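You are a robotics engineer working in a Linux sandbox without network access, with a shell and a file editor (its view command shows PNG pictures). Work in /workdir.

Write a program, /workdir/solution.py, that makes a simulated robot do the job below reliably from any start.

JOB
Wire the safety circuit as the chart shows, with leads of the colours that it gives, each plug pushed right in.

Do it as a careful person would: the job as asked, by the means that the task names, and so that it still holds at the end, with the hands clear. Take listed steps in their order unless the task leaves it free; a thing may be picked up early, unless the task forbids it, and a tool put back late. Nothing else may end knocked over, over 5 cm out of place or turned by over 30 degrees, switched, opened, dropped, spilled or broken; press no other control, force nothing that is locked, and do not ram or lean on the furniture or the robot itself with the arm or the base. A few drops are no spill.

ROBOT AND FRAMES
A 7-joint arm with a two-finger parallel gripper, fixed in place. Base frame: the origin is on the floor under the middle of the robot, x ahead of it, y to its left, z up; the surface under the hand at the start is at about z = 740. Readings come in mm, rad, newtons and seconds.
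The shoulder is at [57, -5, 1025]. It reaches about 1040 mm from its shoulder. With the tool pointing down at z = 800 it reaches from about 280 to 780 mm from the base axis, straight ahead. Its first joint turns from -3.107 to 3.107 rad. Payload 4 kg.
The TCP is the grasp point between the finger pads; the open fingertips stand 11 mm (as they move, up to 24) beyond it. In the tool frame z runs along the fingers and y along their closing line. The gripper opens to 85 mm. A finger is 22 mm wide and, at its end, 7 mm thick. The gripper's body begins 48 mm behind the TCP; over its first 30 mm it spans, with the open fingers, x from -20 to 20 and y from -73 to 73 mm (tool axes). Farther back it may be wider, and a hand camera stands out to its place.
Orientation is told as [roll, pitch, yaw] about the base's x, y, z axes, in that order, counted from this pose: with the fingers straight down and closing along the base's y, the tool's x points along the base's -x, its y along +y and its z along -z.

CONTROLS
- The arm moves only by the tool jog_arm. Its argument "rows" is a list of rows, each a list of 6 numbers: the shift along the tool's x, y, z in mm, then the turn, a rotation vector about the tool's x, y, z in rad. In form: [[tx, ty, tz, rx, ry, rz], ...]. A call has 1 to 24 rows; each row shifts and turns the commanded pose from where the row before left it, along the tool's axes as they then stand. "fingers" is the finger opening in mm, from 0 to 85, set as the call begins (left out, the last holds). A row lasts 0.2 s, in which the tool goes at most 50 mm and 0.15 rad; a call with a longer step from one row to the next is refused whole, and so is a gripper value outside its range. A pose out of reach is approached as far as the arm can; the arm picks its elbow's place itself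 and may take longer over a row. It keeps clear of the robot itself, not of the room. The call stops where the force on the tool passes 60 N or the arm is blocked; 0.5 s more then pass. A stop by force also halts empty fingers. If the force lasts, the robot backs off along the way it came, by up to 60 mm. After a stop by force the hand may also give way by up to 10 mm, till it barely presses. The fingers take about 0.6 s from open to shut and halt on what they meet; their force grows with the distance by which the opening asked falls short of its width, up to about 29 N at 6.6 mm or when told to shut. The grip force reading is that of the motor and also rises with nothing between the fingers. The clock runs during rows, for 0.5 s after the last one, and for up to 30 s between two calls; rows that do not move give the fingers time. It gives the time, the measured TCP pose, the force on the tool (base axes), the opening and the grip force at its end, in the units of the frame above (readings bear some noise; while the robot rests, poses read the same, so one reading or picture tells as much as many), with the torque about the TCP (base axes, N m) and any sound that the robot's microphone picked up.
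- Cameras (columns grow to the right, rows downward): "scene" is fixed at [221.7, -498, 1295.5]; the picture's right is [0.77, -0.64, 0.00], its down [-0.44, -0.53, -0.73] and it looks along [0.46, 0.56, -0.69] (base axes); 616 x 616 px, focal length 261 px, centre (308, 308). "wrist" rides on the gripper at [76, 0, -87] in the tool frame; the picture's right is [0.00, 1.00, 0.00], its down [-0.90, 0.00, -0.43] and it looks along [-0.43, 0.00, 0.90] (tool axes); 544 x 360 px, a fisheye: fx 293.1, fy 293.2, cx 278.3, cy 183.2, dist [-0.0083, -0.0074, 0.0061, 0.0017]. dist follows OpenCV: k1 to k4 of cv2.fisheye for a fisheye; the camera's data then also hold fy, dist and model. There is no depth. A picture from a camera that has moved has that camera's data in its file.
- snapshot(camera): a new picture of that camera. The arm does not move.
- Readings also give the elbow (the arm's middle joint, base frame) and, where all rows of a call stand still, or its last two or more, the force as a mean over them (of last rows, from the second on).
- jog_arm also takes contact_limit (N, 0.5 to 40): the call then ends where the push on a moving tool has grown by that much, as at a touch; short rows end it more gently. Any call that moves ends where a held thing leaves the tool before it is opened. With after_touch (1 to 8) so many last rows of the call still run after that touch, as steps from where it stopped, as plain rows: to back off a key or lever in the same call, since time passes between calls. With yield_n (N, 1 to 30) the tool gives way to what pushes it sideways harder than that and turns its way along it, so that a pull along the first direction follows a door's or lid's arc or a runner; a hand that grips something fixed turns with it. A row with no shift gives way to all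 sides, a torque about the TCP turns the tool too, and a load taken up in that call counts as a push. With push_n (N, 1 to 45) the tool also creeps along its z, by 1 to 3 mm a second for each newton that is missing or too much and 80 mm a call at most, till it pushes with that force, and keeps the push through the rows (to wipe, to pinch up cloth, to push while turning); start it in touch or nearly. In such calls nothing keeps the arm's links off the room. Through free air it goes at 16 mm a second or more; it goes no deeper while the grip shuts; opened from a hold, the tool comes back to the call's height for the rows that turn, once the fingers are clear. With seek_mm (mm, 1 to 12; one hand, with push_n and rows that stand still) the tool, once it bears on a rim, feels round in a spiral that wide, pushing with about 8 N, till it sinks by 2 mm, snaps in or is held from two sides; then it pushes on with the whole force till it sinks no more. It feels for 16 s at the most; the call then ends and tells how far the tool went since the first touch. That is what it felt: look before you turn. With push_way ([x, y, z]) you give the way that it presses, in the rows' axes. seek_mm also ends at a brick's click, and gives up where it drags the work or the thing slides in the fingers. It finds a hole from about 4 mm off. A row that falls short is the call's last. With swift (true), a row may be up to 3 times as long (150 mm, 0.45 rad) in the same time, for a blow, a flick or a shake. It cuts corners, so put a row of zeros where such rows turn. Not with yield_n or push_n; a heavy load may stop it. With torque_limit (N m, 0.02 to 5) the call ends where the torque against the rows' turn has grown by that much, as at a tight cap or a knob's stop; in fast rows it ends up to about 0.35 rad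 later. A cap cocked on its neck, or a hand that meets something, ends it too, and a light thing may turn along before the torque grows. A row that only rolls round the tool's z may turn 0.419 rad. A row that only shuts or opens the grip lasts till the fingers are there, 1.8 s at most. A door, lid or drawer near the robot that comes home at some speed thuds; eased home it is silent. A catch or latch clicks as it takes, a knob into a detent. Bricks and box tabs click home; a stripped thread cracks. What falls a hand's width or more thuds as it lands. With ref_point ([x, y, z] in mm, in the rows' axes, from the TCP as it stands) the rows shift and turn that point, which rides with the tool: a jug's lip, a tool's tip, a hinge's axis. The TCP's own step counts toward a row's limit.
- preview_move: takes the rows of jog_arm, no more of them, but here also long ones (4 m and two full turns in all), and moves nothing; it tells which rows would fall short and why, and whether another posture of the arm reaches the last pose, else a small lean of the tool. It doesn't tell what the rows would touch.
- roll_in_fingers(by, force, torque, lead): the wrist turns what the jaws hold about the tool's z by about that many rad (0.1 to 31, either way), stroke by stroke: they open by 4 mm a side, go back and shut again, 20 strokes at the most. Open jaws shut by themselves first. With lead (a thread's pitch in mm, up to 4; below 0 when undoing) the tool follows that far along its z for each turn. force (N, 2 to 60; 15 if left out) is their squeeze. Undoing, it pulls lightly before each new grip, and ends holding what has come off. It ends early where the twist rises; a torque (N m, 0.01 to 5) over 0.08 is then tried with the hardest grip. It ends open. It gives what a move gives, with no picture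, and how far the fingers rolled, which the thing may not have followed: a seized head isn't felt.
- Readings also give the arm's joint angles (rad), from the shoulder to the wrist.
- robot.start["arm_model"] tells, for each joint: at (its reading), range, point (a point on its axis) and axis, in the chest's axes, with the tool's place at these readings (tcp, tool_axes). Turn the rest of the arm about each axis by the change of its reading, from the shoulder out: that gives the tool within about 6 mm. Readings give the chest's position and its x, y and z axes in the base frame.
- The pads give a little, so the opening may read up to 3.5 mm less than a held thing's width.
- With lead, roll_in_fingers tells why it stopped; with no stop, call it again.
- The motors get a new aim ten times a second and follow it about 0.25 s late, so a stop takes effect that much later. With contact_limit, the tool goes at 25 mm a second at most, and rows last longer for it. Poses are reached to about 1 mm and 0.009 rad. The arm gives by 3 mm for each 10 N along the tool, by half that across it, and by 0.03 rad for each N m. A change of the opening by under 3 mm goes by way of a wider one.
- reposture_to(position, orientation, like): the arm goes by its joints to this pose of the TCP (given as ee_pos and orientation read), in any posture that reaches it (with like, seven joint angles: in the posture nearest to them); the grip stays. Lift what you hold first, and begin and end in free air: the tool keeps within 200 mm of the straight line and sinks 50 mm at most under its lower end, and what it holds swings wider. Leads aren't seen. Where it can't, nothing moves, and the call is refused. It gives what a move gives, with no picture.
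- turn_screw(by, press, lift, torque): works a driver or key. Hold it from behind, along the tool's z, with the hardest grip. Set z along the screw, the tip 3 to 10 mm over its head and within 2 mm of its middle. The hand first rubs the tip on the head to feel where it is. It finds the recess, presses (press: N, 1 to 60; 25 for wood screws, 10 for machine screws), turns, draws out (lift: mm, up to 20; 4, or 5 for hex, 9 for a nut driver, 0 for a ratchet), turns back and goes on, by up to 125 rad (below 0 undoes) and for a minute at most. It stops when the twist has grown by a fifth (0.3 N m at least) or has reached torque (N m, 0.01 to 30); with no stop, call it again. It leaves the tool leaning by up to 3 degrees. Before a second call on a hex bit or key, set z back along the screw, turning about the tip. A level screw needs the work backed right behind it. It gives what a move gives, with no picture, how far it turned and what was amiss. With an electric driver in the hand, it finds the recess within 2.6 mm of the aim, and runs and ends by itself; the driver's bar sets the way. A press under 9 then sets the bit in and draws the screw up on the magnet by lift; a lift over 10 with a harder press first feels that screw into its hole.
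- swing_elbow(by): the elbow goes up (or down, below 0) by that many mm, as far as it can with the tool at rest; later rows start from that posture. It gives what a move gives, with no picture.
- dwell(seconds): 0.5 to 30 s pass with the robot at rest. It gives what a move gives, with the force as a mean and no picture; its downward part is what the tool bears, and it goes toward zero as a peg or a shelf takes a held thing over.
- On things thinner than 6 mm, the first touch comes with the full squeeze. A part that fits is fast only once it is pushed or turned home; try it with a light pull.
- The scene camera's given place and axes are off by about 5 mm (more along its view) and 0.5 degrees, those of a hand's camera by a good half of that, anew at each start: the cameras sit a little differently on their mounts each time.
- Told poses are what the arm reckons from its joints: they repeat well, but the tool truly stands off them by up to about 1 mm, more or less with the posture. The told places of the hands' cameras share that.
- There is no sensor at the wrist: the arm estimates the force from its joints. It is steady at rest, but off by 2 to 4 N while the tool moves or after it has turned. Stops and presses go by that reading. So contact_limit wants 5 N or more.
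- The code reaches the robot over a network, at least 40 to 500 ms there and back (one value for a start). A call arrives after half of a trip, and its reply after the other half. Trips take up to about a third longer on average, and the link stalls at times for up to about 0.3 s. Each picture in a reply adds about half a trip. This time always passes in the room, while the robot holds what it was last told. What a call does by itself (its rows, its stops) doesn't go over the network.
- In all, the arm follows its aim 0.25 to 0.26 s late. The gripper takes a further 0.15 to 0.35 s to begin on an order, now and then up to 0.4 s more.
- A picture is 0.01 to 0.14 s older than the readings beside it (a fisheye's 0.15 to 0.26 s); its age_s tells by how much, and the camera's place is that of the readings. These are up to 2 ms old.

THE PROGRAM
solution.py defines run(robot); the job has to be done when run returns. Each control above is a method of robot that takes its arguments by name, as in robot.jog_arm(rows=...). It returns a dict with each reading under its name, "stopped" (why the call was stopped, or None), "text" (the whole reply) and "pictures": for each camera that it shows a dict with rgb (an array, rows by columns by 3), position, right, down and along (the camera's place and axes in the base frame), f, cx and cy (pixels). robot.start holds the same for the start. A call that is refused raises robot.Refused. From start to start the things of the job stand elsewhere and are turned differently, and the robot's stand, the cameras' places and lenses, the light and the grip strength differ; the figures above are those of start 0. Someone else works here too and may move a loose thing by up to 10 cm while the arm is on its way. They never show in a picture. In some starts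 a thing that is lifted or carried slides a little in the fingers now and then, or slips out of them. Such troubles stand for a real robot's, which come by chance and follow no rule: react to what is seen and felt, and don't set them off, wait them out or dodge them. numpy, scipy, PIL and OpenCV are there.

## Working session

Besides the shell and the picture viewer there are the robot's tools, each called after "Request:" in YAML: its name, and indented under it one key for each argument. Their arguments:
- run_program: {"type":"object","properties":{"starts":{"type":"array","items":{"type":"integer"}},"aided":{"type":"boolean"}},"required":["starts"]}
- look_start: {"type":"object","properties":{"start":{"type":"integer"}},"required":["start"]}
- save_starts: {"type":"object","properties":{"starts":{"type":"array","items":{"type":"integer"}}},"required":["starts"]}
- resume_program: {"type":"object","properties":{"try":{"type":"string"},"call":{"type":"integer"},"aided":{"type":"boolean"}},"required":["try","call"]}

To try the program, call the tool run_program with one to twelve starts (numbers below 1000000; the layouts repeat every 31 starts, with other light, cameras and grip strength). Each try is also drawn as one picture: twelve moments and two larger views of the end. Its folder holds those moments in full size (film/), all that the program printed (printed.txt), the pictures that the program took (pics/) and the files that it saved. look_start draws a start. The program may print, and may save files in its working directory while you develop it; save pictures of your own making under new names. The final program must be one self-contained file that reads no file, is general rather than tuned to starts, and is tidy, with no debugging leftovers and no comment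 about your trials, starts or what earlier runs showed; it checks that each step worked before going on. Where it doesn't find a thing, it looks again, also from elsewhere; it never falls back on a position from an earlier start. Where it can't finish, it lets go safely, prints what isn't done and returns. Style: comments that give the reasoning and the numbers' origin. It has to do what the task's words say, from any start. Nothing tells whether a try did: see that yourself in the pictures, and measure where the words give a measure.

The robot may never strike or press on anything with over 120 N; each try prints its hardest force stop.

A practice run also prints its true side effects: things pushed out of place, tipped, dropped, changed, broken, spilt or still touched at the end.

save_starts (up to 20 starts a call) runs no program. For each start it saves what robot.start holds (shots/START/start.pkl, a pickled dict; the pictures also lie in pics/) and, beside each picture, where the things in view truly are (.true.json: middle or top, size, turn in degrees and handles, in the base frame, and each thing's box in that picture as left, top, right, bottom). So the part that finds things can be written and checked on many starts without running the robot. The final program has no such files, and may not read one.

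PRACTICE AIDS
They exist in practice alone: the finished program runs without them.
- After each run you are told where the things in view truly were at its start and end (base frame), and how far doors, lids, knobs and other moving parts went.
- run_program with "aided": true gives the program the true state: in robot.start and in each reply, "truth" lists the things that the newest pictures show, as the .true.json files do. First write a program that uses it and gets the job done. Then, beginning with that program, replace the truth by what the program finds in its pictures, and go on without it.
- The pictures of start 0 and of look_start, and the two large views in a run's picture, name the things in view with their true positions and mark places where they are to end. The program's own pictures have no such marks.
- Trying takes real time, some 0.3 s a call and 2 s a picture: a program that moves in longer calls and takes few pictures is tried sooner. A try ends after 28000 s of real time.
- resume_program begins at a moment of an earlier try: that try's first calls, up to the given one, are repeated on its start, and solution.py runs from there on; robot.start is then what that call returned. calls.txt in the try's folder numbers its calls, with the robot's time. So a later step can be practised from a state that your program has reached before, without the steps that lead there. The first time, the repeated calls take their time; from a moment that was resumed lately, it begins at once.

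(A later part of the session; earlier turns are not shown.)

```bash
cd /workdir && sed -n 1,420p solution.py
```

```text
"""Wire the safety circuit: read the chart, then plug the leads in one by one.

The wrist camera finds the board and is calibrated on its sockets. Before each plug is handled,
the leads of its colour are looked at afresh and their cables traced, to tell which plugs belong
together. The plug is gripped from above, checked in the fingers, felt into its socket, pushed
until it snaps, and then looked at. In the end all plugs are looked at once more.

All lengths are in mm and all angles in rad, in the robot's base frame.
"""
import contextlib
import itertools
from collections import Counter
from dataclasses import dataclass

import cv2
import numpy as np
from scipy import ndimage
from scipy.optimize import least_squares, minimize
from scipy.spatial import cKDTree
from scipy.spatial.transform import Rotation

# The shapes below were measured in calibrated pictures of the wrist camera.

# The board: its sockets from left to right, and how far left of its middle each one is.
SOCKET_NAMES = ["STOP A", "STOP B", "GATE A", "GATE B", *"12345678",
                "RESET A", "RESET B", "LAMP A", "LAMP B"]
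SOCKET_LEFT = np.array([289, 255, 202, 168, 119, 85, 51, 17,
                        -17, -51, -85, -119, -168, -202, -255, -289], float)
SOCKET_HEIGHT = 34.0        # over the table
MODULE_HEIGHT = 60.0
BOARD_HALF_WIDTH = 332.0    # of its base plate
MODULE_LEFT = {"yellow": 272, "red": 185, "blue": -185, "green": -272}

# A plug, along its axis from where the cable enters: boot, barrel, pin.
BARREL_START, BARREL_END, PIN_END = 10.0, 43.0, 59.0
BARREL_MIDDLE = (BARREL_START + BARREL_END) / 2
PLUG_RADIUS = 6.5
CABLE_RADIUS = 2.0
CABLE_LENGTH = 337.0
CABLE_STEP = 5.0            # between the points of a traced cable

# Hue (degrees) and saturation of the leads, once the table is balanced to grey.
COLOURS = {"red": (3, 0.68), "yellow": (44, 0.73), "blue": (219, 0.64), "green": (133, 0.54)}

# The arm, from its arm_model, and the gripper.
WRIST_TO_TCP = 310.0
WRIST_NEAREST = 258.0       # to the shoulder; at 243 the elbow is at its limit
WRIST_FARTHEST = 712.0      # at 735 the elbow is straight
FINGER_TIP = 24.1           # beyond the TCP when nearly shut, found by touching the table
FINGER_HALF_WIDTH = 11.0
FINGER_THICKNESS = 7.0
OPEN = 85
LOOK_DOWN = 0.44            # the lean at which the camera looks straight down

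TABLE = 740.0               # roughly, as the task gives it; it is measured along with the board
UP = np.array([0.0, 0.0, 1.0])


class Setback(Exception):
    """A step did not work, but may after a fresh look."""


class GiveUp(Exception):
    """The job cannot go on."""


def unit(v):
    return v / np.maximum(np.linalg.norm(v, axis=-1, keepdims=True), 1e-9)


def wrap(angle):
    return (angle + np.pi) % (2 * np.pi) - np.pi


def heading(yaw, climb=0.0):
    return np.array([np.cos(yaw) * np.cos(climb), np.sin(yaw) * np.cos(climb), np.sin(climb)])


def bearing(direction):
    return np.arctan2(direction[1], direction[0])


def hand_axes(yaw, lean, roll=0.0):
    """The tool's axes as columns, with the camera on the side that yaw points to.

    With lean the fingers point ahead of straight down; roll turns them about that level heading.
    """
    return Rotation.from_euler("yxz", [-lean, roll, yaw]).as_matrix() @ np.diag([1.0, -1.0, -1.0])


def nearest_rotation(matrix):
    u, _, vt = np.linalg.svd(matrix)
    return u @ vt


def sample(image, uv, outside=0.0):
    """Bilinear samples of a one-channel image at (column, row) places."""
    return ndimage.map_coordinates(image, [uv[..., 1], uv[..., 0]], order=1, cval=outside)


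def peak_offset(before, peak, after):
    """Where the parabola through three neighbouring samples has its top."""
    return (before - after) / (2 * min(before - 2 * peak + after, -1e-9))


# ---------------------------------------------------------------- pictures

class Shot:
    """A picture of the wrist camera with its fisheye model."""

    def __init__(self, data, camera, tool, mount_error):
        self.rgb = np.asarray(data["rgb"], np.float32)
        self.value = self.rgb.max(axis=2)
        self.tool = tool
        self.focal = np.array([data["f"], data.get("fy", data["f"])])
        self.centre = np.array([data["cx"], data["cy"]])
        self.distortion = np.array([*data["dist"][::-1], 1.0])
        self.told_origin, self.told_axes = camera
        self.correct(mount_error)
        self.cover = self._colour_cover()
        self.coloured = sum(self.cover.values())
        # The gripper is black and has no fine parts.
        dark = (self.value < 0.42 * np.median(self.value)) & (self.coloured < 0.5)
        self.hidden = ndimage.binary_dilation(ndimage.binary_opening(dark, iterations=4),
                                              iterations=8).astype(np.float32)

    def correct(self, mount_error):
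        """Apply the camera's shift and turn on its mount (six numbers, in its own axes)."""
        self.origin = self.told_origin + mount_error[:3] @ self.told_axes
        self.axes = Rotation.from_rotvec(mount_error[3:]).as_matrix() @ self.told_axes

    def _colour_cover(self):
        """For each lead colour, the share of each pixel that has this colour."""
        grey = (self.value - self.rgb.min(axis=2) < 0.25 * self.value) & (self.value > 70)
        cast = np.median(unit(self.rgb[grey]), axis=0) if grey.any() else np.ones(3)
        balanced = (self.rgb * cast.mean() / cast).astype(np.float32)
        hue, saturation, value = cv2.split(cv2.cvtColor(balanced, cv2.COLOR_RGB2HSV))
        # Near black, saturation is only grain.
        saturation *= np.minimum(value / 45, 1)
        cover = {}
        for name, (own_hue, own_saturation) in COLOURS.items():
            near = np.clip((24 - np.abs((hue - own_hue + 180) % 360 - 180)) / 8, 0, 1)
            cover[name] = near * np.clip((saturation - 0.08) / (own_saturation - 0.14), 0, 1)
        return cover

    def project(self, points):
        q = (np.asarray(points, float) - self.origin) @ self.axes.T
        radius = np.maximum(np.hypot(q[..., 0], q[..., 1]), 1e-9)
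        angle = np.arctan2(radius, q[..., 2])
        bent = angle * np.polyval(self.distortion, angle ** 2)
        return q[..., :2] * (bent / radius)[..., None] * self.focal + self.centre

    def rays(self, pixels):
        m = (np.asarray(pixels, float) - self.centre) / self.focal
        angle = bent = np.linalg.norm(m, axis=-1, keepdims=True)
        for _ in range(5):
            angle = bent / np.polyval(self.distortion, angle ** 2)
        return np.concatenate([unit(m) * np.sin(angle), np.cos(angle)], axis=-1) @ self.axes

    def on_level(self, pixels, z):
        rays = self.rays(pixels)
        return self.origin + rays * (z - self.origin[2]) / rays[..., 2:]

    def shows(self, points, margin=4):
        uv = self.project(points)
        size = np.array(self.value.shape[::-1])
        return np.all((uv > margin) & (uv < size - 1 - margin), axis=-1)

    def shows_plainly(self, points):
        return self.shows(points).all() and not sample(self.hidden, self.project(points)).any()

    def flatten(self, images, points, outside=0.0):
        """Resample images of this shot on a grid of points in space."""
        uv = self.project(points).astype(np.float32)
        return [cv2.remap(image, uv[..., 0], uv[..., 1], cv2.INTER_LINEAR, borderValue=outside)
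                for image in images]


def grid(origin, row_axis, rows, column_axis, columns):
    """Points of a plane: origin + rows[i] * row_axis + columns[j] * column_axis."""
    return (origin + np.asarray(rows)[:, None, None] * row_axis
            + np.asarray(columns)[None, :, None] * column_axis)


# ---------------------------------------------------------------- the arm

class Arm:
    """Moves to poses in the base frame and takes pictures."""

    def __init__(self, robot):
        self.robot = robot
        self.shoulder = (np.array(robot.start["chest position"], float)
                         + robot.start["arm_model"]["point"][1])
        self._note(robot.start)
        self._aim = self.position, self.axes
        self.camera = (robot.start["pictures"]["wrist"]["position"] - self.position) @ self.axes
        self.mount_error = np.zeros(6)
        self._mounts = []
        self.heard = ""

    def _note(self, reply):
        self.position = np.array(reply["ee_pos"], float)
        self.axes = Rotation.from_euler("xyz", reply["orientation"]).as_matrix() * [-1, 1, -1]
        self.force = np.array(reply["ft_force"], float)
        self.gap = float(reply["finger_gap"])
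        self.joints = np.array(reply["joint angles"], float)

    def _rows(self, poses, step):
        """Rows through the poses; the last ones are shorter, so that the arm ends at rest."""
        rows = []
        position, axes = self._aim
        for index, (goal, goal_axes) in enumerate(poses):
            shift, turn = goal - position, Rotation.from_matrix(axes.T @ goal_axes).as_rotvec()
            need = max(np.linalg.norm(shift) / step, np.linalg.norm(turn) / 0.14, 0.01)
            shares = [1.0] * int(np.ceil(need))
            if index == len(poses) - 1 and np.linalg.norm(shift) / len(shares) > 10:
                shares += [0.5, 0.15]
            for share in np.array(shares) / sum(shares):
                rows.append([*(share * shift @ axes).tolist(), *(share * turn).tolist()])
                axes = axes @ Rotation.from_rotvec(share * turn).as_matrix()
            position = goal
        return rows

    def follow(self, poses, step=45, wait=0, pressing=False, **options):
        """Go through (position, axes) poses. Returns False if the call was stopped.

        Rows count from the commanded pose. In free air that is taken to be the measured one,
        which keeps errors from adding up; when pressing, it lies beyond it.
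        """
        rows = self._rows(poses, step) + [[0.0] * 6] * wait
        for first in range(0, len(rows), 24):
            reply = self.robot.jog_arm(rows=rows[first:first + 24], **options)
            self._note(reply)
            self.heard += "".join(line for line in reply["text"].splitlines() if "heard" in line)
            if reply["stopped"]:
                self._aim = self.position, self.axes
                return False
        self._aim = poses[-1]
        if not pressing and np.linalg.norm(self.force) < 4:
            self._aim = self.position, self.axes
        return True

    def move(self, position, axes=None, **options):
        return self.follow([(position, self._aim[1] if axes is None else axes)], **options)

    def settle(self, position, axes, **options):
        """Move in free air, and correct what friction in the joints has left over."""
        for _ in range(3):
            if not self.move(position, axes, wait=1, **options):
                raise Setback("the hand was stopped on its way")
            if np.abs(self.position - position).max() < 0.6:
                break
        if np.linalg.norm(self.position - position) > 3:
            raise Setback("the hand did not get there")

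    def set_fingers(self, gap):
        self.follow([self._aim], wait=1, pressing=True, fingers=gap)

    @property
    def twisted(self):
        """Whether the elbow has drifted far aside or the wrist has flipped, which costs reach."""
        return np.abs(self.joints[[2, 4]]).max() > 1.2 or self.joints[5] < 0

    def untwist(self, position, axes):
        """Go to about this pose in free air, with the elbow up and the wrist bent down."""
        orientation = Rotation.from_matrix(axes * [-1, 1, -1]).as_euler("xyz")
        for shift in ((0, 0, 0), (50, 0, 0), (0, 80, 0), (0, -80, 0)):
            with contextlib.suppress(self.robot.Refused):
                self._note(self.robot.reposture_to(position=(position + shift).tolist(),
                                                   orientation=orientation.tolist(),
                                                   like=[0, 0.3, 0, 1.7, 0, 1.1, 0]))
                self._aim = self.position, self.axes
                return

    def look(self):
        data = self.robot.snapshot(camera="wrist")["pictures"]["wrist"]
        camera_axes = nearest_rotation([data["right"], data["down"], data["along"]])
        # The camera's axes are told more finely than the tool's, so the tool's are taken from
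        # them, by way of the mean turn between the two.
        self._mounts.append(camera_axes @ self.axes)
        axes = camera_axes.T @ nearest_rotation(np.sum(self._mounts, axis=0))
        camera = self.position + axes @ self.camera, camera_axes
        return Shot(data, camera, (self.position, axes), self.mount_error)

    def to_wrist(self, position, axes):
        """The line from the shoulder to the wrist, with the tool at this pose."""
        return position - WRIST_TO_TCP * axes[:, 2] - self.shoulder

    def spare_reach(self, position, axes):
        distance = np.linalg.norm(self.to_wrist(position, axes))
        return min(WRIST_FARTHEST - distance, distance - WRIST_NEAREST)

    def within_reach(self, position, axes):
        """The nearest place at this height that the arm reaches with ease."""
        while np.linalg.norm(self.to_wrist(position, axes)) > WRIST_FARTHEST - 15:
            position = position - 5 * unit(self.to_wrist(position, axes) * [1, 1, 0])
        # Room to the side counts for less, as the next move may pass in front of the shoulder.
        while np.linalg.norm(self.to_wrist(position, axes) * [1, 0.5, 1]) < WRIST_NEAREST + 20:
            position = position + [5, 0, 0]
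        return position


# ---------------------------------------------------------------- the board and the chart

class Board:
    """The row of modules; its origin is on the socket faces, at the middle of the socket row."""

    def __init__(self, origin, yaw):
        self.origin, self.yaw = np.array(origin, float), float(yaw)
        self.inward, self.left = heading(yaw), heading(yaw + np.pi / 2)
        self.table = self.origin[2] - SOCKET_HEIGHT
        self.sockets = self.origin + SOCKET_LEFT[:, None] * self.left

    def point(self, inward, left, height):
        return self.origin + inward * self.inward + left * self.left + (height - SOCKET_HEIGHT) * UP

    def local(self, points):
        """Coordinates as point() takes them."""
        axes = np.array([self.inward, self.left, UP])
        return (points - self.origin) @ axes.T + SOCKET_HEIGHT * UP


def find_board(shot, table):
    """Find the board roughly by its modules: coloured front, white label, coloured top."""
    cell = 3.0
    reach = np.arange(-200, 201) * cell
    inward, left = np.meshgrid(np.arange(31) * cell, np.arange(-115, 116) * cell, indexing="ij")
    middle = shot.on_level(shot.centre, table)
    # Height, span from the front, and sign of each part's colour.
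    parts = [(48, (0, 3), 1), (MODULE_HEIGHT, (5, 35), -1), (MODULE_HEIGHT, (42, 78), 1)]
    best_score, best = 0.0, None
    for yaw in np.radians(np.arange(-30, 31, 2)):
        points = grid(middle, heading(yaw), reach[70:-70], heading(yaw + np.pi / 2), reach)
        score = 0
        for height, (near, far), sign in parts:
            covers = shot.flatten([shot.cover[name] for name in MODULE_LEFT], points + height * UP)
            band = (inward >= near) & (inward <= far)
            for cover, own_left in zip(covers, MODULE_LEFT.values()):
                patch = np.float32((np.abs(left - own_left) < 40) & band)
                score = score + sign * cv2.matchTemplate(cover, patch / patch.sum(), cv2.TM_CCORR)
        i, j = np.unravel_index(score.argmax(), score.shape)
        if score[i, j] > best_score:
            best_score, best = score[i, j], Board(points[i, j + 115] + SOCKET_HEIGHT * UP, yaw)
    # A module in full view scores about 1.6.
    return best if best_score > len(MODULE_LEFT) else None


def find_sockets(shot, board, search):
    """Pixels of the sockets' middles, by index, sought within search of where board has them."""
    cell = 1 / 3
    radius = np.hypot(*np.meshgrid(*[np.arange(-28, 29) * cell] * 2))
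    # A socket is a dark hole inside a dark ring.
    light = ((radius > 2.4) & (radius < 4.6)) | (radius > 7.5)
    pattern = cv2.GaussianBlur(light.astype(np.float32), (0, 0), 1.7)
    half = int(search / cell)
    offsets = np.arange(-half - 28, half + 29) * cell
    found = {}
    for index, socket in enumerate(board.sockets):
        if not shot.shows(socket, margin=20):
            continue
        face, = shot.flatten([shot.value], grid(socket, UP, offsets, board.left, offsets))
        score = cv2.matchTemplate(face, pattern, cv2.TM_CCOEFF_NORMED)
        i, j = np.unravel_index(score.argmax(), score.shape)
        if score[i, j] > 0.72 and 0 < i < 2 * half and 0 < j < 2 * half:
            up = i - half + peak_offset(*score[i - 1:i + 2, j])
            left = j - half + peak_offset(*score[i, j - 1:j + 2])
            found[index] = shot.project(socket + cell * (up * UP + left * board.left))
    return found


def find_pad_edges(shots):
    """Points on the open pads' outline: where they are, where they show, and the edges' normals."""
    shot = shots[0]
    # The dark fingers stay put in the picture while the background changes.
    lightest = np.max([each.value / np.median(each.value) for each in shots], axis=0).clip(0, 1)
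    edges = [((-6, 42.5, 10.8), (5, 42.5, 10.8)),           # the pad's end, in the tool's axes
             ((-10.2, 42.5, 6), (-10.2, 42.5, -10)),        # its far side
             ((11, 44.5, 7.0), (11, 48, 7.0))]              # its near corner
    position, axes = shot.tool
    points = np.array([np.linspace(*edge, 6) * [1, side, 1] for edge in edges for side in (1, -1)])
    points = position + points @ axes.T
    pixels = shot.project(points)
    normals = unit(np.gradient(pixels, axis=1))[..., ::-1] * [1, -1]
    offsets = np.arange(-7, 7, 0.1)
    profiles = sample(lightest, pixels[:, :, None] + offsets[:, None] * normals[:, :, None])
    steepness = np.abs(ndimage.gaussian_filter1d(profiles, 7, order=1))
    found = pixels + offsets[steepness.argmax(axis=-1), None] * normals
    return points, found, normals


def calibrate(shots, board):
    """Fit the board's pose and the camera's error on its mount to the sockets and the pads."""
    guess = np.r_[np.zeros(6), board.origin, board.yaw, np.zeros(3 * len(shots))]
    # The pads are so near that they can only be found once the mount is roughly known.
    for search, pad_weight in ((14, 0), (5, 2), (5, 2)):
        seen = [find_sockets(shot, board, search) for shot in shots]
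        pad_points, pad_pixels, pad_normals = find_pad_edges(shots)

        def misfit(x):
            sockets = Board(x[6:9], x[9]).sockets
            # The mount is off by about 3 mm and 0.3 degrees, each told pose by some tenths of a mm.
            parts = [x[:3] / 4, x[3:6] / 0.007, x[10:] / 0.3]
            for shot, found, slip in zip(shots, seen, x[10:].reshape(-1, 3)):
                shot.correct(x[:6])
                if found:
                    pixels = shot.project(sockets[list(found)] + slip)
                    parts.append((pixels - list(found.values())).ravel() / 0.2)
            off_edge = np.sum((shots[0].project(pad_points) - pad_pixels) * pad_normals, axis=-1)
            return np.concatenate(parts + [pad_weight * off_edge.ravel()])

        guess = least_squares(misfit, guess, loss="soft_l1", x_scale="jac").x
        errors = misfit(guess)
        board = Board(guess[6:9], guess[9])
    if sum(len(found) >= 3 for found in seen) < 4 or np.median(np.abs(errors)) > 2:
        return None
    return board, guess[:6]


def find_chart(shot, table):
    """The chart's frame (origin, right, up), from the eight colour swatches of its list.
```

```bash
cd /workdir && sed -n 420,850p solution.py
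```

```text
    """The chart's frame (origin, right, up), from the eight colour swatches of its list.

    They stand in two columns 205.4 apart and four rows 28.55 apart, the lowest 27 over the table,
    on a card that leans back by 30 degrees. The origin is the lower left swatch.
    """
    swatches = np.array(list(itertools.product((0, 205.4), 28.55 * np.arange(4))))

    def frame(x):
        return x[:3], heading(x[3] - np.pi / 2), heading(x[3], x[4])

    def pixels(x):
        origin, right, up = frame(x)
        return shot.project(origin + swatches @ [right, up])

    blobs = []
    for cover in shot.cover.values():
        _, _, stats, middles = cv2.connectedComponentsWithStats((cover > 0.6).astype(np.uint8))
        area, box = stats[:, 4], stats[:, 2] * stats[:, 3]
        blobs += list(middles[(area > 25) & (area < 900) & (area > 0.5 * box)])
    if len(blobs) < len(swatches):
        return None
    blobs, slope = np.array(blobs), np.pi / 3
    tree = cKDTree(blobs)
    guesses = []
    for left, right in itertools.permutations(shot.on_level(blobs, table + 27), 2):
        if abs(np.linalg.norm(right - left) - swatches[-1, 0]) < 12:
            guesses.append(np.r_[left, bearing(right - left) + np.pi / 2, slope])
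    if not guesses:
        return None
    guess = min(guesses, key=lambda x: tree.query(pixels(x))[0].sum())
    matched = blobs[tree.query(pixels(guess))[1]]
    fit = least_squares(lambda x: np.r_[(pixels(x) - matched).ravel(), (x[4] - slope) / 0.01],
                        guess, x_scale="jac")
    return frame(fit.x) if np.abs(fit.fun).max() < 2 else None


def read_chart(shot, table):
    """The chart's wires as (colour, left socket, right socket), or None if it is not all plain.

    Its diagram shows the socket row at a scale of 0.637. Each wire goes down from one terminal,
    across, and up to the other.
    """
    chart = find_chart(shot, table)
    if chart is None:
        return None
    origin, right, up = chart
    points = grid(origin + 185 * up + 180 * right, -up, np.arange(90), right, np.arange(-200, 201))
    terminals = np.round(200 - 0.637 * SOCKET_LEFT).astype(int)
    candidates = []
    for colour, cover in zip(shot.cover, shot.flatten(shot.cover.values(), points)):
        # The card is cream: only what is more coloured than its surroundings is a line.
        line = cv2.morphologyEx(cover, cv2.MORPH_TOPHAT, np.ones((13, 13)))
        line = cv2.dilate((line > 0.2).astype(np.float32), np.ones((5, 5)))
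        legs = np.cumsum(line, axis=0) / np.arange(1, len(line) + 1)[:, None]
        below = np.roll(ndimage.uniform_filter1d(line, 11, axis=0), -10, axis=0)
        for a, b in itertools.combinations(range(len(terminals)), 2):
            first, last = terminals[a], terminals[b]
            drawn = np.minimum(line[:, first:last].mean(axis=1), legs[:, [first, last]].min(axis=1))
            # A line that runs on past a corner is some other wire's, crossing there.
            runs_on = np.maximum.reduce([below[:, first], below[:, last],
                                         line[:, first - 15:first - 4].mean(axis=1),
                                         line[:, last + 5:last + 16].mean(axis=1)])
            score = (drawn - runs_on)[8:-10].max()
            candidates.append((score, colour, a, b))
    wires, taken = [], set()
    for score, colour, a, b in sorted(candidates, reverse=True):
        if score > 0.6 and not taken & {a, b}:
            wires.append((colour, a, b))
            taken |= {a, b}
    return sorted(wires, key=lambda wire: wire[1]) if len(taken) == len(terminals) else None


# ---------------------------------------------------------------- plugs and cables

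@dataclass(eq=False)
class Plug:
    colour: str
    middle: np.ndarray          # of the barrel
    yaw: float                  # where the pin points
    climb: float = 0.0
    socket: int = None          # the one that it sits in
    home: bool = False          # whether it is pushed right in
    support: float = 0.0        # the share of its outline that the pictures showed
    cable: np.ndarray = None    # points along its cable, from the boot on
    twin: "Plug" = None         # the plug at the cable's other end

    @property
    def axis(self):
        return heading(self.yaw, self.climb)

    def at(self, along):
        return self.middle + np.multiply.outer(np.asarray(along) - BARREL_MIDDLE, self.axis)

    def take_pose(self, other):
        self.middle, self.yaw, self.climb = other.middle, other.yaw, other.climb
        self.socket, self.home = other.socket, other.home

    def distance(self, other):
        ends = [0, PIN_END]
        return np.linalg.norm(self.at(ends) - other.at(ends), axis=1).mean()


def seated_plug(board, colour, socket, out=0.0):
    middle = board.sockets[socket] - (BARREL_END - BARREL_MIDDLE + out) * board.inward
    return Plug(colour, middle, board.yaw, socket=socket)


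def outline(plug, eye):
    """The coloured body's outline seen from eye: points, outward normals and weights.

    The last six points are on the rim of the barrel's front.
    """
    axis, sight = plug.axis, unit(eye - plug.middle)
    side = unit(np.cross(axis, sight))
    # Of each round edge, this half shows farther toward the pin than the edge's middle.
    bulge = np.cross(side, axis) * np.sign((plug.at(BARREL_END) - eye) @ axis)
    rear_bulge = np.cross(side, axis) * np.sign((plug.at(BARREL_START) - eye) @ axis)
    parts, rim = [], []
    for way in (side, -side):
        # The boot's and the barrel's flanks, then the barrel's rear and front rims.
        parts += [(plug.at(s) + (3.1 + 0.16 * s) * way, way, 1) for s in (2, 4, 6)]
        parts += [(plug.at(s) + PLUG_RADIUS * way, way, 1) for s in (12, 14, *range(19, 42, 3))]
        for t in (5.5, 6.0):
            point = plug.at(BARREL_START) + t * way - np.sqrt(PLUG_RADIUS ** 2 - t * t) * rear_bulge
            parts.append((point, way - axis, 1.5))
        for t in (3.0, 3.8, 4.6):
            point = plug.at(BARREL_END) + t * way + np.sqrt(PLUG_RADIUS ** 2 - t * t) * bulge
            rim.append((point, axis, 1.5))
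    return [np.array(column) for column in zip(*parts, *rim)]


def silhouette(plug, eye, rays):
    """For each ray from eye, whether it meets the plug's colour (0 to 1, soft over 1 mm)."""
    axis, start = plug.axis, eye - plug.at(0)
    slope = rays @ axis + 1e-9
    nearest = (start @ axis - slope * (rays @ start)) / (1 - slope ** 2)

    def meets(span, radii):
        along = np.clip(nearest, *span)
        off = start + ((along - start @ axis) / slope)[:, None] * rays - along[:, None] * axis
        return np.clip(0.5 + np.interp(along, span, radii) - np.linalg.norm(off, axis=1), 0, 1)

    # Cable, boot and barrel as they show between the fingers, where colour bleeds into the shade.
    body = np.max([meets((-30, 0), (CABLE_RADIUS,) * 2), meets((-2.5, BARREL_START), (3.1, 4.7)),
                   meets((BARREL_START - 1.5, BARREL_END - 0.5), (PLUG_RADIUS,) * 2)], axis=0)
    return body * (1 - meets((BARREL_END - 0.5, PIN_END), (2.3, 2.3)) * (slope < 0))


def find_edges(shot, plug, reach):
    """The edges within reach (mm) of a plug's outline: pixels, normals and distinctness."""
    points, outward, _ = outline(plug, shot.origin)
    pixels = shot.project(points)
    normals = unit(shot.project(points + 0.1 * outward) - pixels)
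    reach = max(2.0, reach * shot.focal[0] / np.linalg.norm(plug.middle - shot.origin))
    offsets = np.arange(-reach - 3, reach + 3, 0.125)
    places = pixels[:, None] + offsets[:, None] * normals[:, None]
    own = sample(shot.cover[plug.colour], places)
    inside, outside = np.roll(own, 12, axis=1), np.roll(own, -12, axis=1)
    fading = -ndimage.gaussian_filter1d(own, 6, order=1) * 8
    brightening = ndimage.gaussian_filter1d(np.log(sample(shot.value, places) + 10), 6, order=1) * 8
    # Against something of the same colour, only the shading tells where the plug ends.
    strength = (fading + np.abs(brightening) * outside) * (inside > 0.5)
    if unit(shot.origin - plug.at(BARREL_END)) @ plug.axis > 0.1:
        # The barrel's front shows, and it may be too dark to have a colour.
        strength[-6:] = (fading + brightening)[-6:]
    nearness = (1 - 0.5 * (offsets / reach) ** 2) * (np.abs(offsets) <= reach)
    best = (strength * nearness).argmax(axis=1)
    distinct = np.clip(strength[np.arange(len(best)), best] / 0.15 - 0.2, 0, 1)
    return pixels + offsets[best, None] * normals, normals, distinct * shot.shows(points)


def fit_plug(shots, guess, prior):
    """Lay a plug's outline on the edges in the shots. prior(plug) gives further misfits."""
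    def posed(x):
        return Plug(guess.colour, x[:3].copy(), wrap(x[3]), x[4])

    def off_edges(plug):
        for shot, (pixels, normals, distinct) in zip(shots, edges):
            points, _, weights = outline(plug, shot.origin)
            yield np.sum((shot.project(points) - pixels) * normals, axis=1), distinct, weights

    def misfit(x):
        # Edges more than about half a pixel off count less and less: they are something else's.
        parts = [np.sign(off) * np.sqrt(np.log1p((off / 0.6) ** 2)) * distinct * weights
                 for off, distinct, weights in off_edges(posed(x))]
        return np.concatenate(parts + [prior(posed(x))])

    x = np.r_[guess.middle, guess.yaw, guess.climb]
    for reach in (3.5, 2.0, 1.2):
        edges = [find_edges(shot, posed(x), reach) for shot in shots]
        x = least_squares(misfit, x, x_scale=[1, 1, 1, 0.05, 0.05], max_nfev=12, ftol=1e-3).x
    plug = posed(x)
    plug.support = np.median([np.mean(distinct * (np.abs(off) < 1.2))
                              for off, distinct, _ in off_edges(plug)])
    return plug


def lying_on(table):
    """The prior for a loose plug: likely flat on the table, but maybe on top of something."""
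    def prior(plug):
        above = plug.at([BARREL_START, BARREL_END])[:, 2] - table - PLUG_RADIUS
        return np.where(above < 0, 2 * above, 2 * np.sqrt(np.log1p(above ** 2)))
    return prior


def plug_likeness(shot, colour, middles, axes):
    """How well plugs at these places explain the colours in the shot (1 at best)."""
    own = shot.cover[colour]
    own_or_covered = np.maximum(own, 0.75 * np.minimum(shot.coloured, 1))
    sight = unit(middles - shot.origin)
    side = unit(np.cross(axes, sight))
    slant = np.abs(np.sum(axes * sight, axis=1))
    overhang = (PLUG_RADIUS * slant / np.sqrt(1.0001 - slant ** 2))[:, None]

    def mean(image, alongs, asides, shift=0.0):
        along, aside = np.array(list(itertools.product(alongs, asides)), float).T
        points = (middles[:, None] + (along - BARREL_MIDDLE + shift)[..., None] * axes[:, None]
                  + aside[:, None] * side[:, None])
        return sample(image, shot.project(points)).mean(axis=1)

    barrel = mean(own_or_covered, range(12, 42, 4), (-4.3, 0, 4.3))
    boot = mean(own_or_covered, (-3, 1, 4, 7), (-1, 1))
    flanks = mean(own, range(13, 42, 7), (-9, 9))
    shoulders = mean(own, (1, 5), (-7, 7), -0.5 * overhang)
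    ahead = mean(own, (46, 50), (-4, 0, 4), overhang)
    return 2.0 * barrel + 0.6 * boot - 0.5 * flanks - 0.3 * shoulders - 0.5 * ahead - 1.6


def likeliest(shots, guesses):
    middles, axes = np.array([(guess.middle, guess.axis) for guess in guesses]).swapaxes(0, 1)
    likeness = sum(plug_likeness(shot, guesses[0].colour, middles, axes) for shot in shots)
    return guesses[likeness.argmax()]


def protrusion(shot, board, colour, socket):
    """How far a plug of this colour stands out of the socket, or None if there is none in it."""
    home = seated_plug(board, colour, socket)

    def prior(plug):
        return np.r_[(board.local(plug.middle) - board.local(home.middle)) / [10, 1, 0.5],
                     wrap(plug.yaw - board.yaw) / 0.03, plug.climb / 0.02]

    fits = [fit_plug([shot], seated_plug(board, colour, socket, out), prior) for out in (0, 4, 8)]
    fit = fit_plug([shot], max(fits, key=lambda each: each.support), prior)
    out = (home.middle - fit.middle) @ board.inward
    # With less than 5 of its pin in the socket, a plug would not stay there.
    return out if fit.support > 0.6 and out < PIN_END - BARREL_END - 5 else None


def behind_board(shot, board, points):
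    """Whether the board stands at, or in the line of sight to, these points."""
    shares = np.linspace(0, 1, 5)[:, None, None]
    top = board.table + 2 * MODULE_HEIGHT
    along = shares * (top - points[:, 2:]) / (shot.origin[2] - points[:, 2:])
    inward, left, height = np.moveaxis(board.local(points + along * (shot.origin - points)), -1, 0)
    front = np.where(height > MODULE_HEIGHT + 5, 35, -2)
    return np.any((inward > front) & (np.abs(left) < 316), axis=0)


def find_plugs(shot, board, colour, seated):
    """The loose plugs of a colour in a shot, the most convincing first."""
    own = shot.cover[colour]
    rows, columns = np.nonzero(cv2.blur(own, (3, 3)) > 0.6)
    pixels = np.c_[columns, rows]
    pixels = pixels[shot.rays(pixels)[:, 2] < -0.6]
    spots = np.unique(np.round(shot.on_level(pixels, board.table + PLUG_RADIUS) / 2) * 2, axis=0)
    spots[:, 2] = board.table + PLUG_RADIUS
    spots = spots[~behind_board(shot, board, spots)]
    for plug in seated:
        image = shot.on_level(shot.project(plug.at(range(0, 50, 3))), board.table + PLUG_RADIUS)
        spots = spots[cKDTree(image).query(spots)[0] > 9]
    # A barrel is wider than a cable and narrower than a bin.
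    ring = np.array([heading(angle) for angle in np.linspace(0, 2 * np.pi, 36, endpoint=False)])
    inner = sample(np.minimum(shot.coloured, 1), shot.project(spots[:, None] + 4.3 * ring[::3]))
    outer = sample(own, shot.project(spots[:, None] + 22 * ring[::2]))
    spots = spots[(inner.mean(axis=1) > 0.8) & (outer.mean(axis=1) < 0.6)]
    middles, axes = np.repeat(spots, len(ring), axis=0), np.tile(ring, (len(spots), 1))
    likeness = plug_likeness(shot, colour, middles, axes)
    plugs = []
    for _ in range(12):
        if likeness.max(initial=0) < 0.3:
            break
        best = likeness.argmax()
        guess = Plug(colour, middles[best], bearing(axes[best]))
        plug = fit_plug([shot], guess, lying_on(board.table))
        spent = (np.linalg.norm(middles - guess.middle, axis=1) < 8) & (axes @ guess.axis > 0.8)
        if plug.support + likeness[best] > 0.95:
            if shot.shows_plainly(plug.at(range(0, 50, 5))):
                plugs.append((plug.support + likeness[best], plug))
            body = cKDTree(plug.at(range(4, 41, 2)))
            for along in (-12, 0, 12):
                spent |= body.query(middles + along * axes)[0] < 9
        likeness[spent] = 0
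    return [plug for _, plug in sorted(plugs, key=lambda scored: -scored[0])]


def first_few(places, few):
    """Marks the first few of the places in each cell of a unit grid."""
    cells = np.round(places) @ 1e3 ** np.arange(places.shape[1])
    order = np.argsort(cells, kind="stable")
    marks = np.ones(len(cells), bool)
    marks[order[few:]] = cells[order[few:]] != cells[order[:-few]]
    return marks


def trace_cable(shot, board, start, ends):
    """Follow the cable from a plug, by a beam search over smooth curves on its colour.

    Returns the cheapest curve as (cost, points) for each plug in ends that one of the right length
    reaches, and the cheapest first half of a cable.
    """
    step, beam = CABLE_STEP, 1500
    turns = np.radians([-40, -26, -15, -8, -3, 0, 3, 8, 15, 26, 40])
    own = cv2.GaussianBlur(shot.cover[start.colour], (0, 0), 0.7)
    # Being thin, a cable shows paler than a plug. How pale is seen just behind the boots.
    stubs = shot.project([plug.at([-15, -20, -25]) for plug in (start, *ends)])
    own = np.minimum(own / max(np.median(sample(cv2.dilate(own, np.ones((5, 5))), stubs)), 0.5), 1)
    # Under another cable, behind the fingers or outside the picture, it may or may not be there.
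    unknown = 0.55
    maybe = np.maximum(np.minimum(cv2.GaussianBlur(shot.coloured, (0, 0), 0.7), 1), shot.hidden)
    toll = (1 - np.maximum(own, unknown * maybe)) ** 2
    for plug in (start, *ends):
        if plug.socket is None:
            first, last = np.round(shot.project(plug.at([15, 38]))).astype(int).tolist()
            width = 2 * PLUG_RADIUS * shot.focal[0] / np.linalg.norm(plug.middle - shot.origin)
            cv2.line(toll, first, last, (1 - unknown) ** 2, max(1, int(width)))

    def height(travelled):
        """From a raised plug the cable sinks to the table within about 130 mm."""
        floor = board.table + CABLE_RADIUS + 1
        return floor + (start.at(0)[2] - floor) * (1 + np.cos(min(travelled / 130, 1) * np.pi)) / 2

    def curve(index):
        points = []
        for places, parents in reversed(history):
            points.append(places[index])
            index = parents[index]
        return np.array(points[::-1])

    places, headings, costs = start.at([0]), np.array([start.yaw + np.pi]), np.zeros(1)
    history, arrivals, first_half = [(places, [0])], {}, None
    for travelled in np.arange(step, CABLE_LENGTH + 45, step):
        parents = np.repeat(np.arange(len(costs)), len(turns))
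        headings = (headings[:, None] + turns).ravel()
        places = places[parents] + step * np.c_[np.cos(headings), np.sin(headings), 0 * headings]
        places[:, 2] = height(travelled)
        inward, left, _ = board.local(places).T
        costs = ((costs[:, None] + 3 * turns ** 2).ravel()
                 + 3 * sample(toll, shot.project(places), (1 - unknown) ** 2)
                 + 3 * ((inward > 0) & (np.abs(left) < BOARD_HALF_WIDTH)))
        # The beam is kept wide: one curve for each pose, and only so many for each neighbourhood.
        keep = np.argsort(costs)
        keep = keep[first_few(np.c_[places[keep, :2] / 1.5, wrap(headings[keep]) / 0.12], 1)]
        keep = keep[first_few(places[keep, :2] / 10, 16)][:beam]
        places, headings, costs = places[keep], headings[keep], costs[keep]
        history.append((places, parents[keep]))
        if first_half is None and travelled > CABLE_LENGTH / 2:
            first_half = curve(0)
        for end in ends if travelled > CABLE_LENGTH - 45 else ():
            boot = shot.on_level(shot.project(end.at(0)), height(travelled))
            miss = np.linalg.norm(places - boot, axis=1)
            total = (costs + (miss / 4) ** 2 + 2 * wrap(headings - end.yaw) ** 2
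                     + ((travelled - CABLE_LENGTH) / 12) ** 2 + 1e3 * (miss > 8))
            if total.min() < arrivals.get(end, [1e3])[0]:
                arrivals[end] = total.min(), curve(total.argmin())
    return arrivals, first_half


def find_stretch(shots, plug, index, table):
    """A stretch of a plug's traced cable, toward the plug, shifted to where near shots show it."""
    spine = plug.cable[index - 3:index + 4][::-1] * [1, 1, 0] + table * UP
    aside = unit(np.cross(UP, spine[-1] - spine[0]))
    # Much higher than its boot, a cable of this colour would be another lead's.
    heights = np.arange(CABLE_RADIUS, max(plug.at(0)[2] - table, 0) + 8)
    shifts = grid(0, aside, np.arange(-8, 8.1, 0.5), UP, heights).reshape(-1, 1, 3)
    score = sum(sample(cv2.GaussianBlur(shot.cover[plug.colour], (0, 0), 2),
                       shot.project(spine + shifts)) for shot in shots).mean(axis=1)
    return spine + shifts[np.argmax(score - 0.03 * np.linalg.norm(shifts[:, 0], axis=1))]


def pairings(indices):
    """All ways to join the indices in twos."""
    if not indices:
        return [frozenset()]
    first, *others = indices
    return [rest | {frozenset((first, other))} for other in others
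            for rest in pairings([index for index in others if index != other])]


class Leads:
    """The leads of one colour: where their plugs are, and which two belong together."""

    def __init__(self, colour, wires, glimpsed):
        self.colour, self.wires, self.plugs = colour, wires, glimpsed
        self.count = 2 * len(wires)
        self.doubts = None      # for each pairing, the evidence against it

    @property
    def seated(self):
        return [plug for plug in self.plugs if plug.socket is not None]

    @property
    def loose(self):
        return [plug for plug in self.plugs if plug.socket is None]

    @property
    def done(self):
        return sum(plug.home for plug in self.plugs) == self.count

    @property
    def certainty(self):
        return min(sorted(self.doubts.values())[1:], default=np.inf)

    def _earlier_doubt(self, plugs, pairing):
        """What speaks against a pairing, apart from the newest picture."""
        if self.doubts is None:
            # Leads are laid out folded, so that their plugs are likely side by side.
            return sum(min(max(plugs[a].distance(plugs[b]) - 45, 0) / 5, 10) for a, b in pairing)

        def doubt(order):
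            """Plugs look alike: each is likely the one seen nearest to its place before."""
            moved = sum(3 * np.log1p((new.distance(self.plugs[old]) / 8) ** 2)
                        for new, old in zip(plugs, order))
            earlier = frozenset(frozenset(order[i] for i in pair) for pair in pairing)
            return moved + min(self.doubts[earlier], 30)

        return min(map(doubt, itertools.permutations(range(self.count))))

    def update(self, plugs, shot, board):
        """Take over a full set of plugs and weigh the cables between them in the shot."""
        traces = [trace_cable(shot, board, plug, [other for other in plugs if other is not plug])
```

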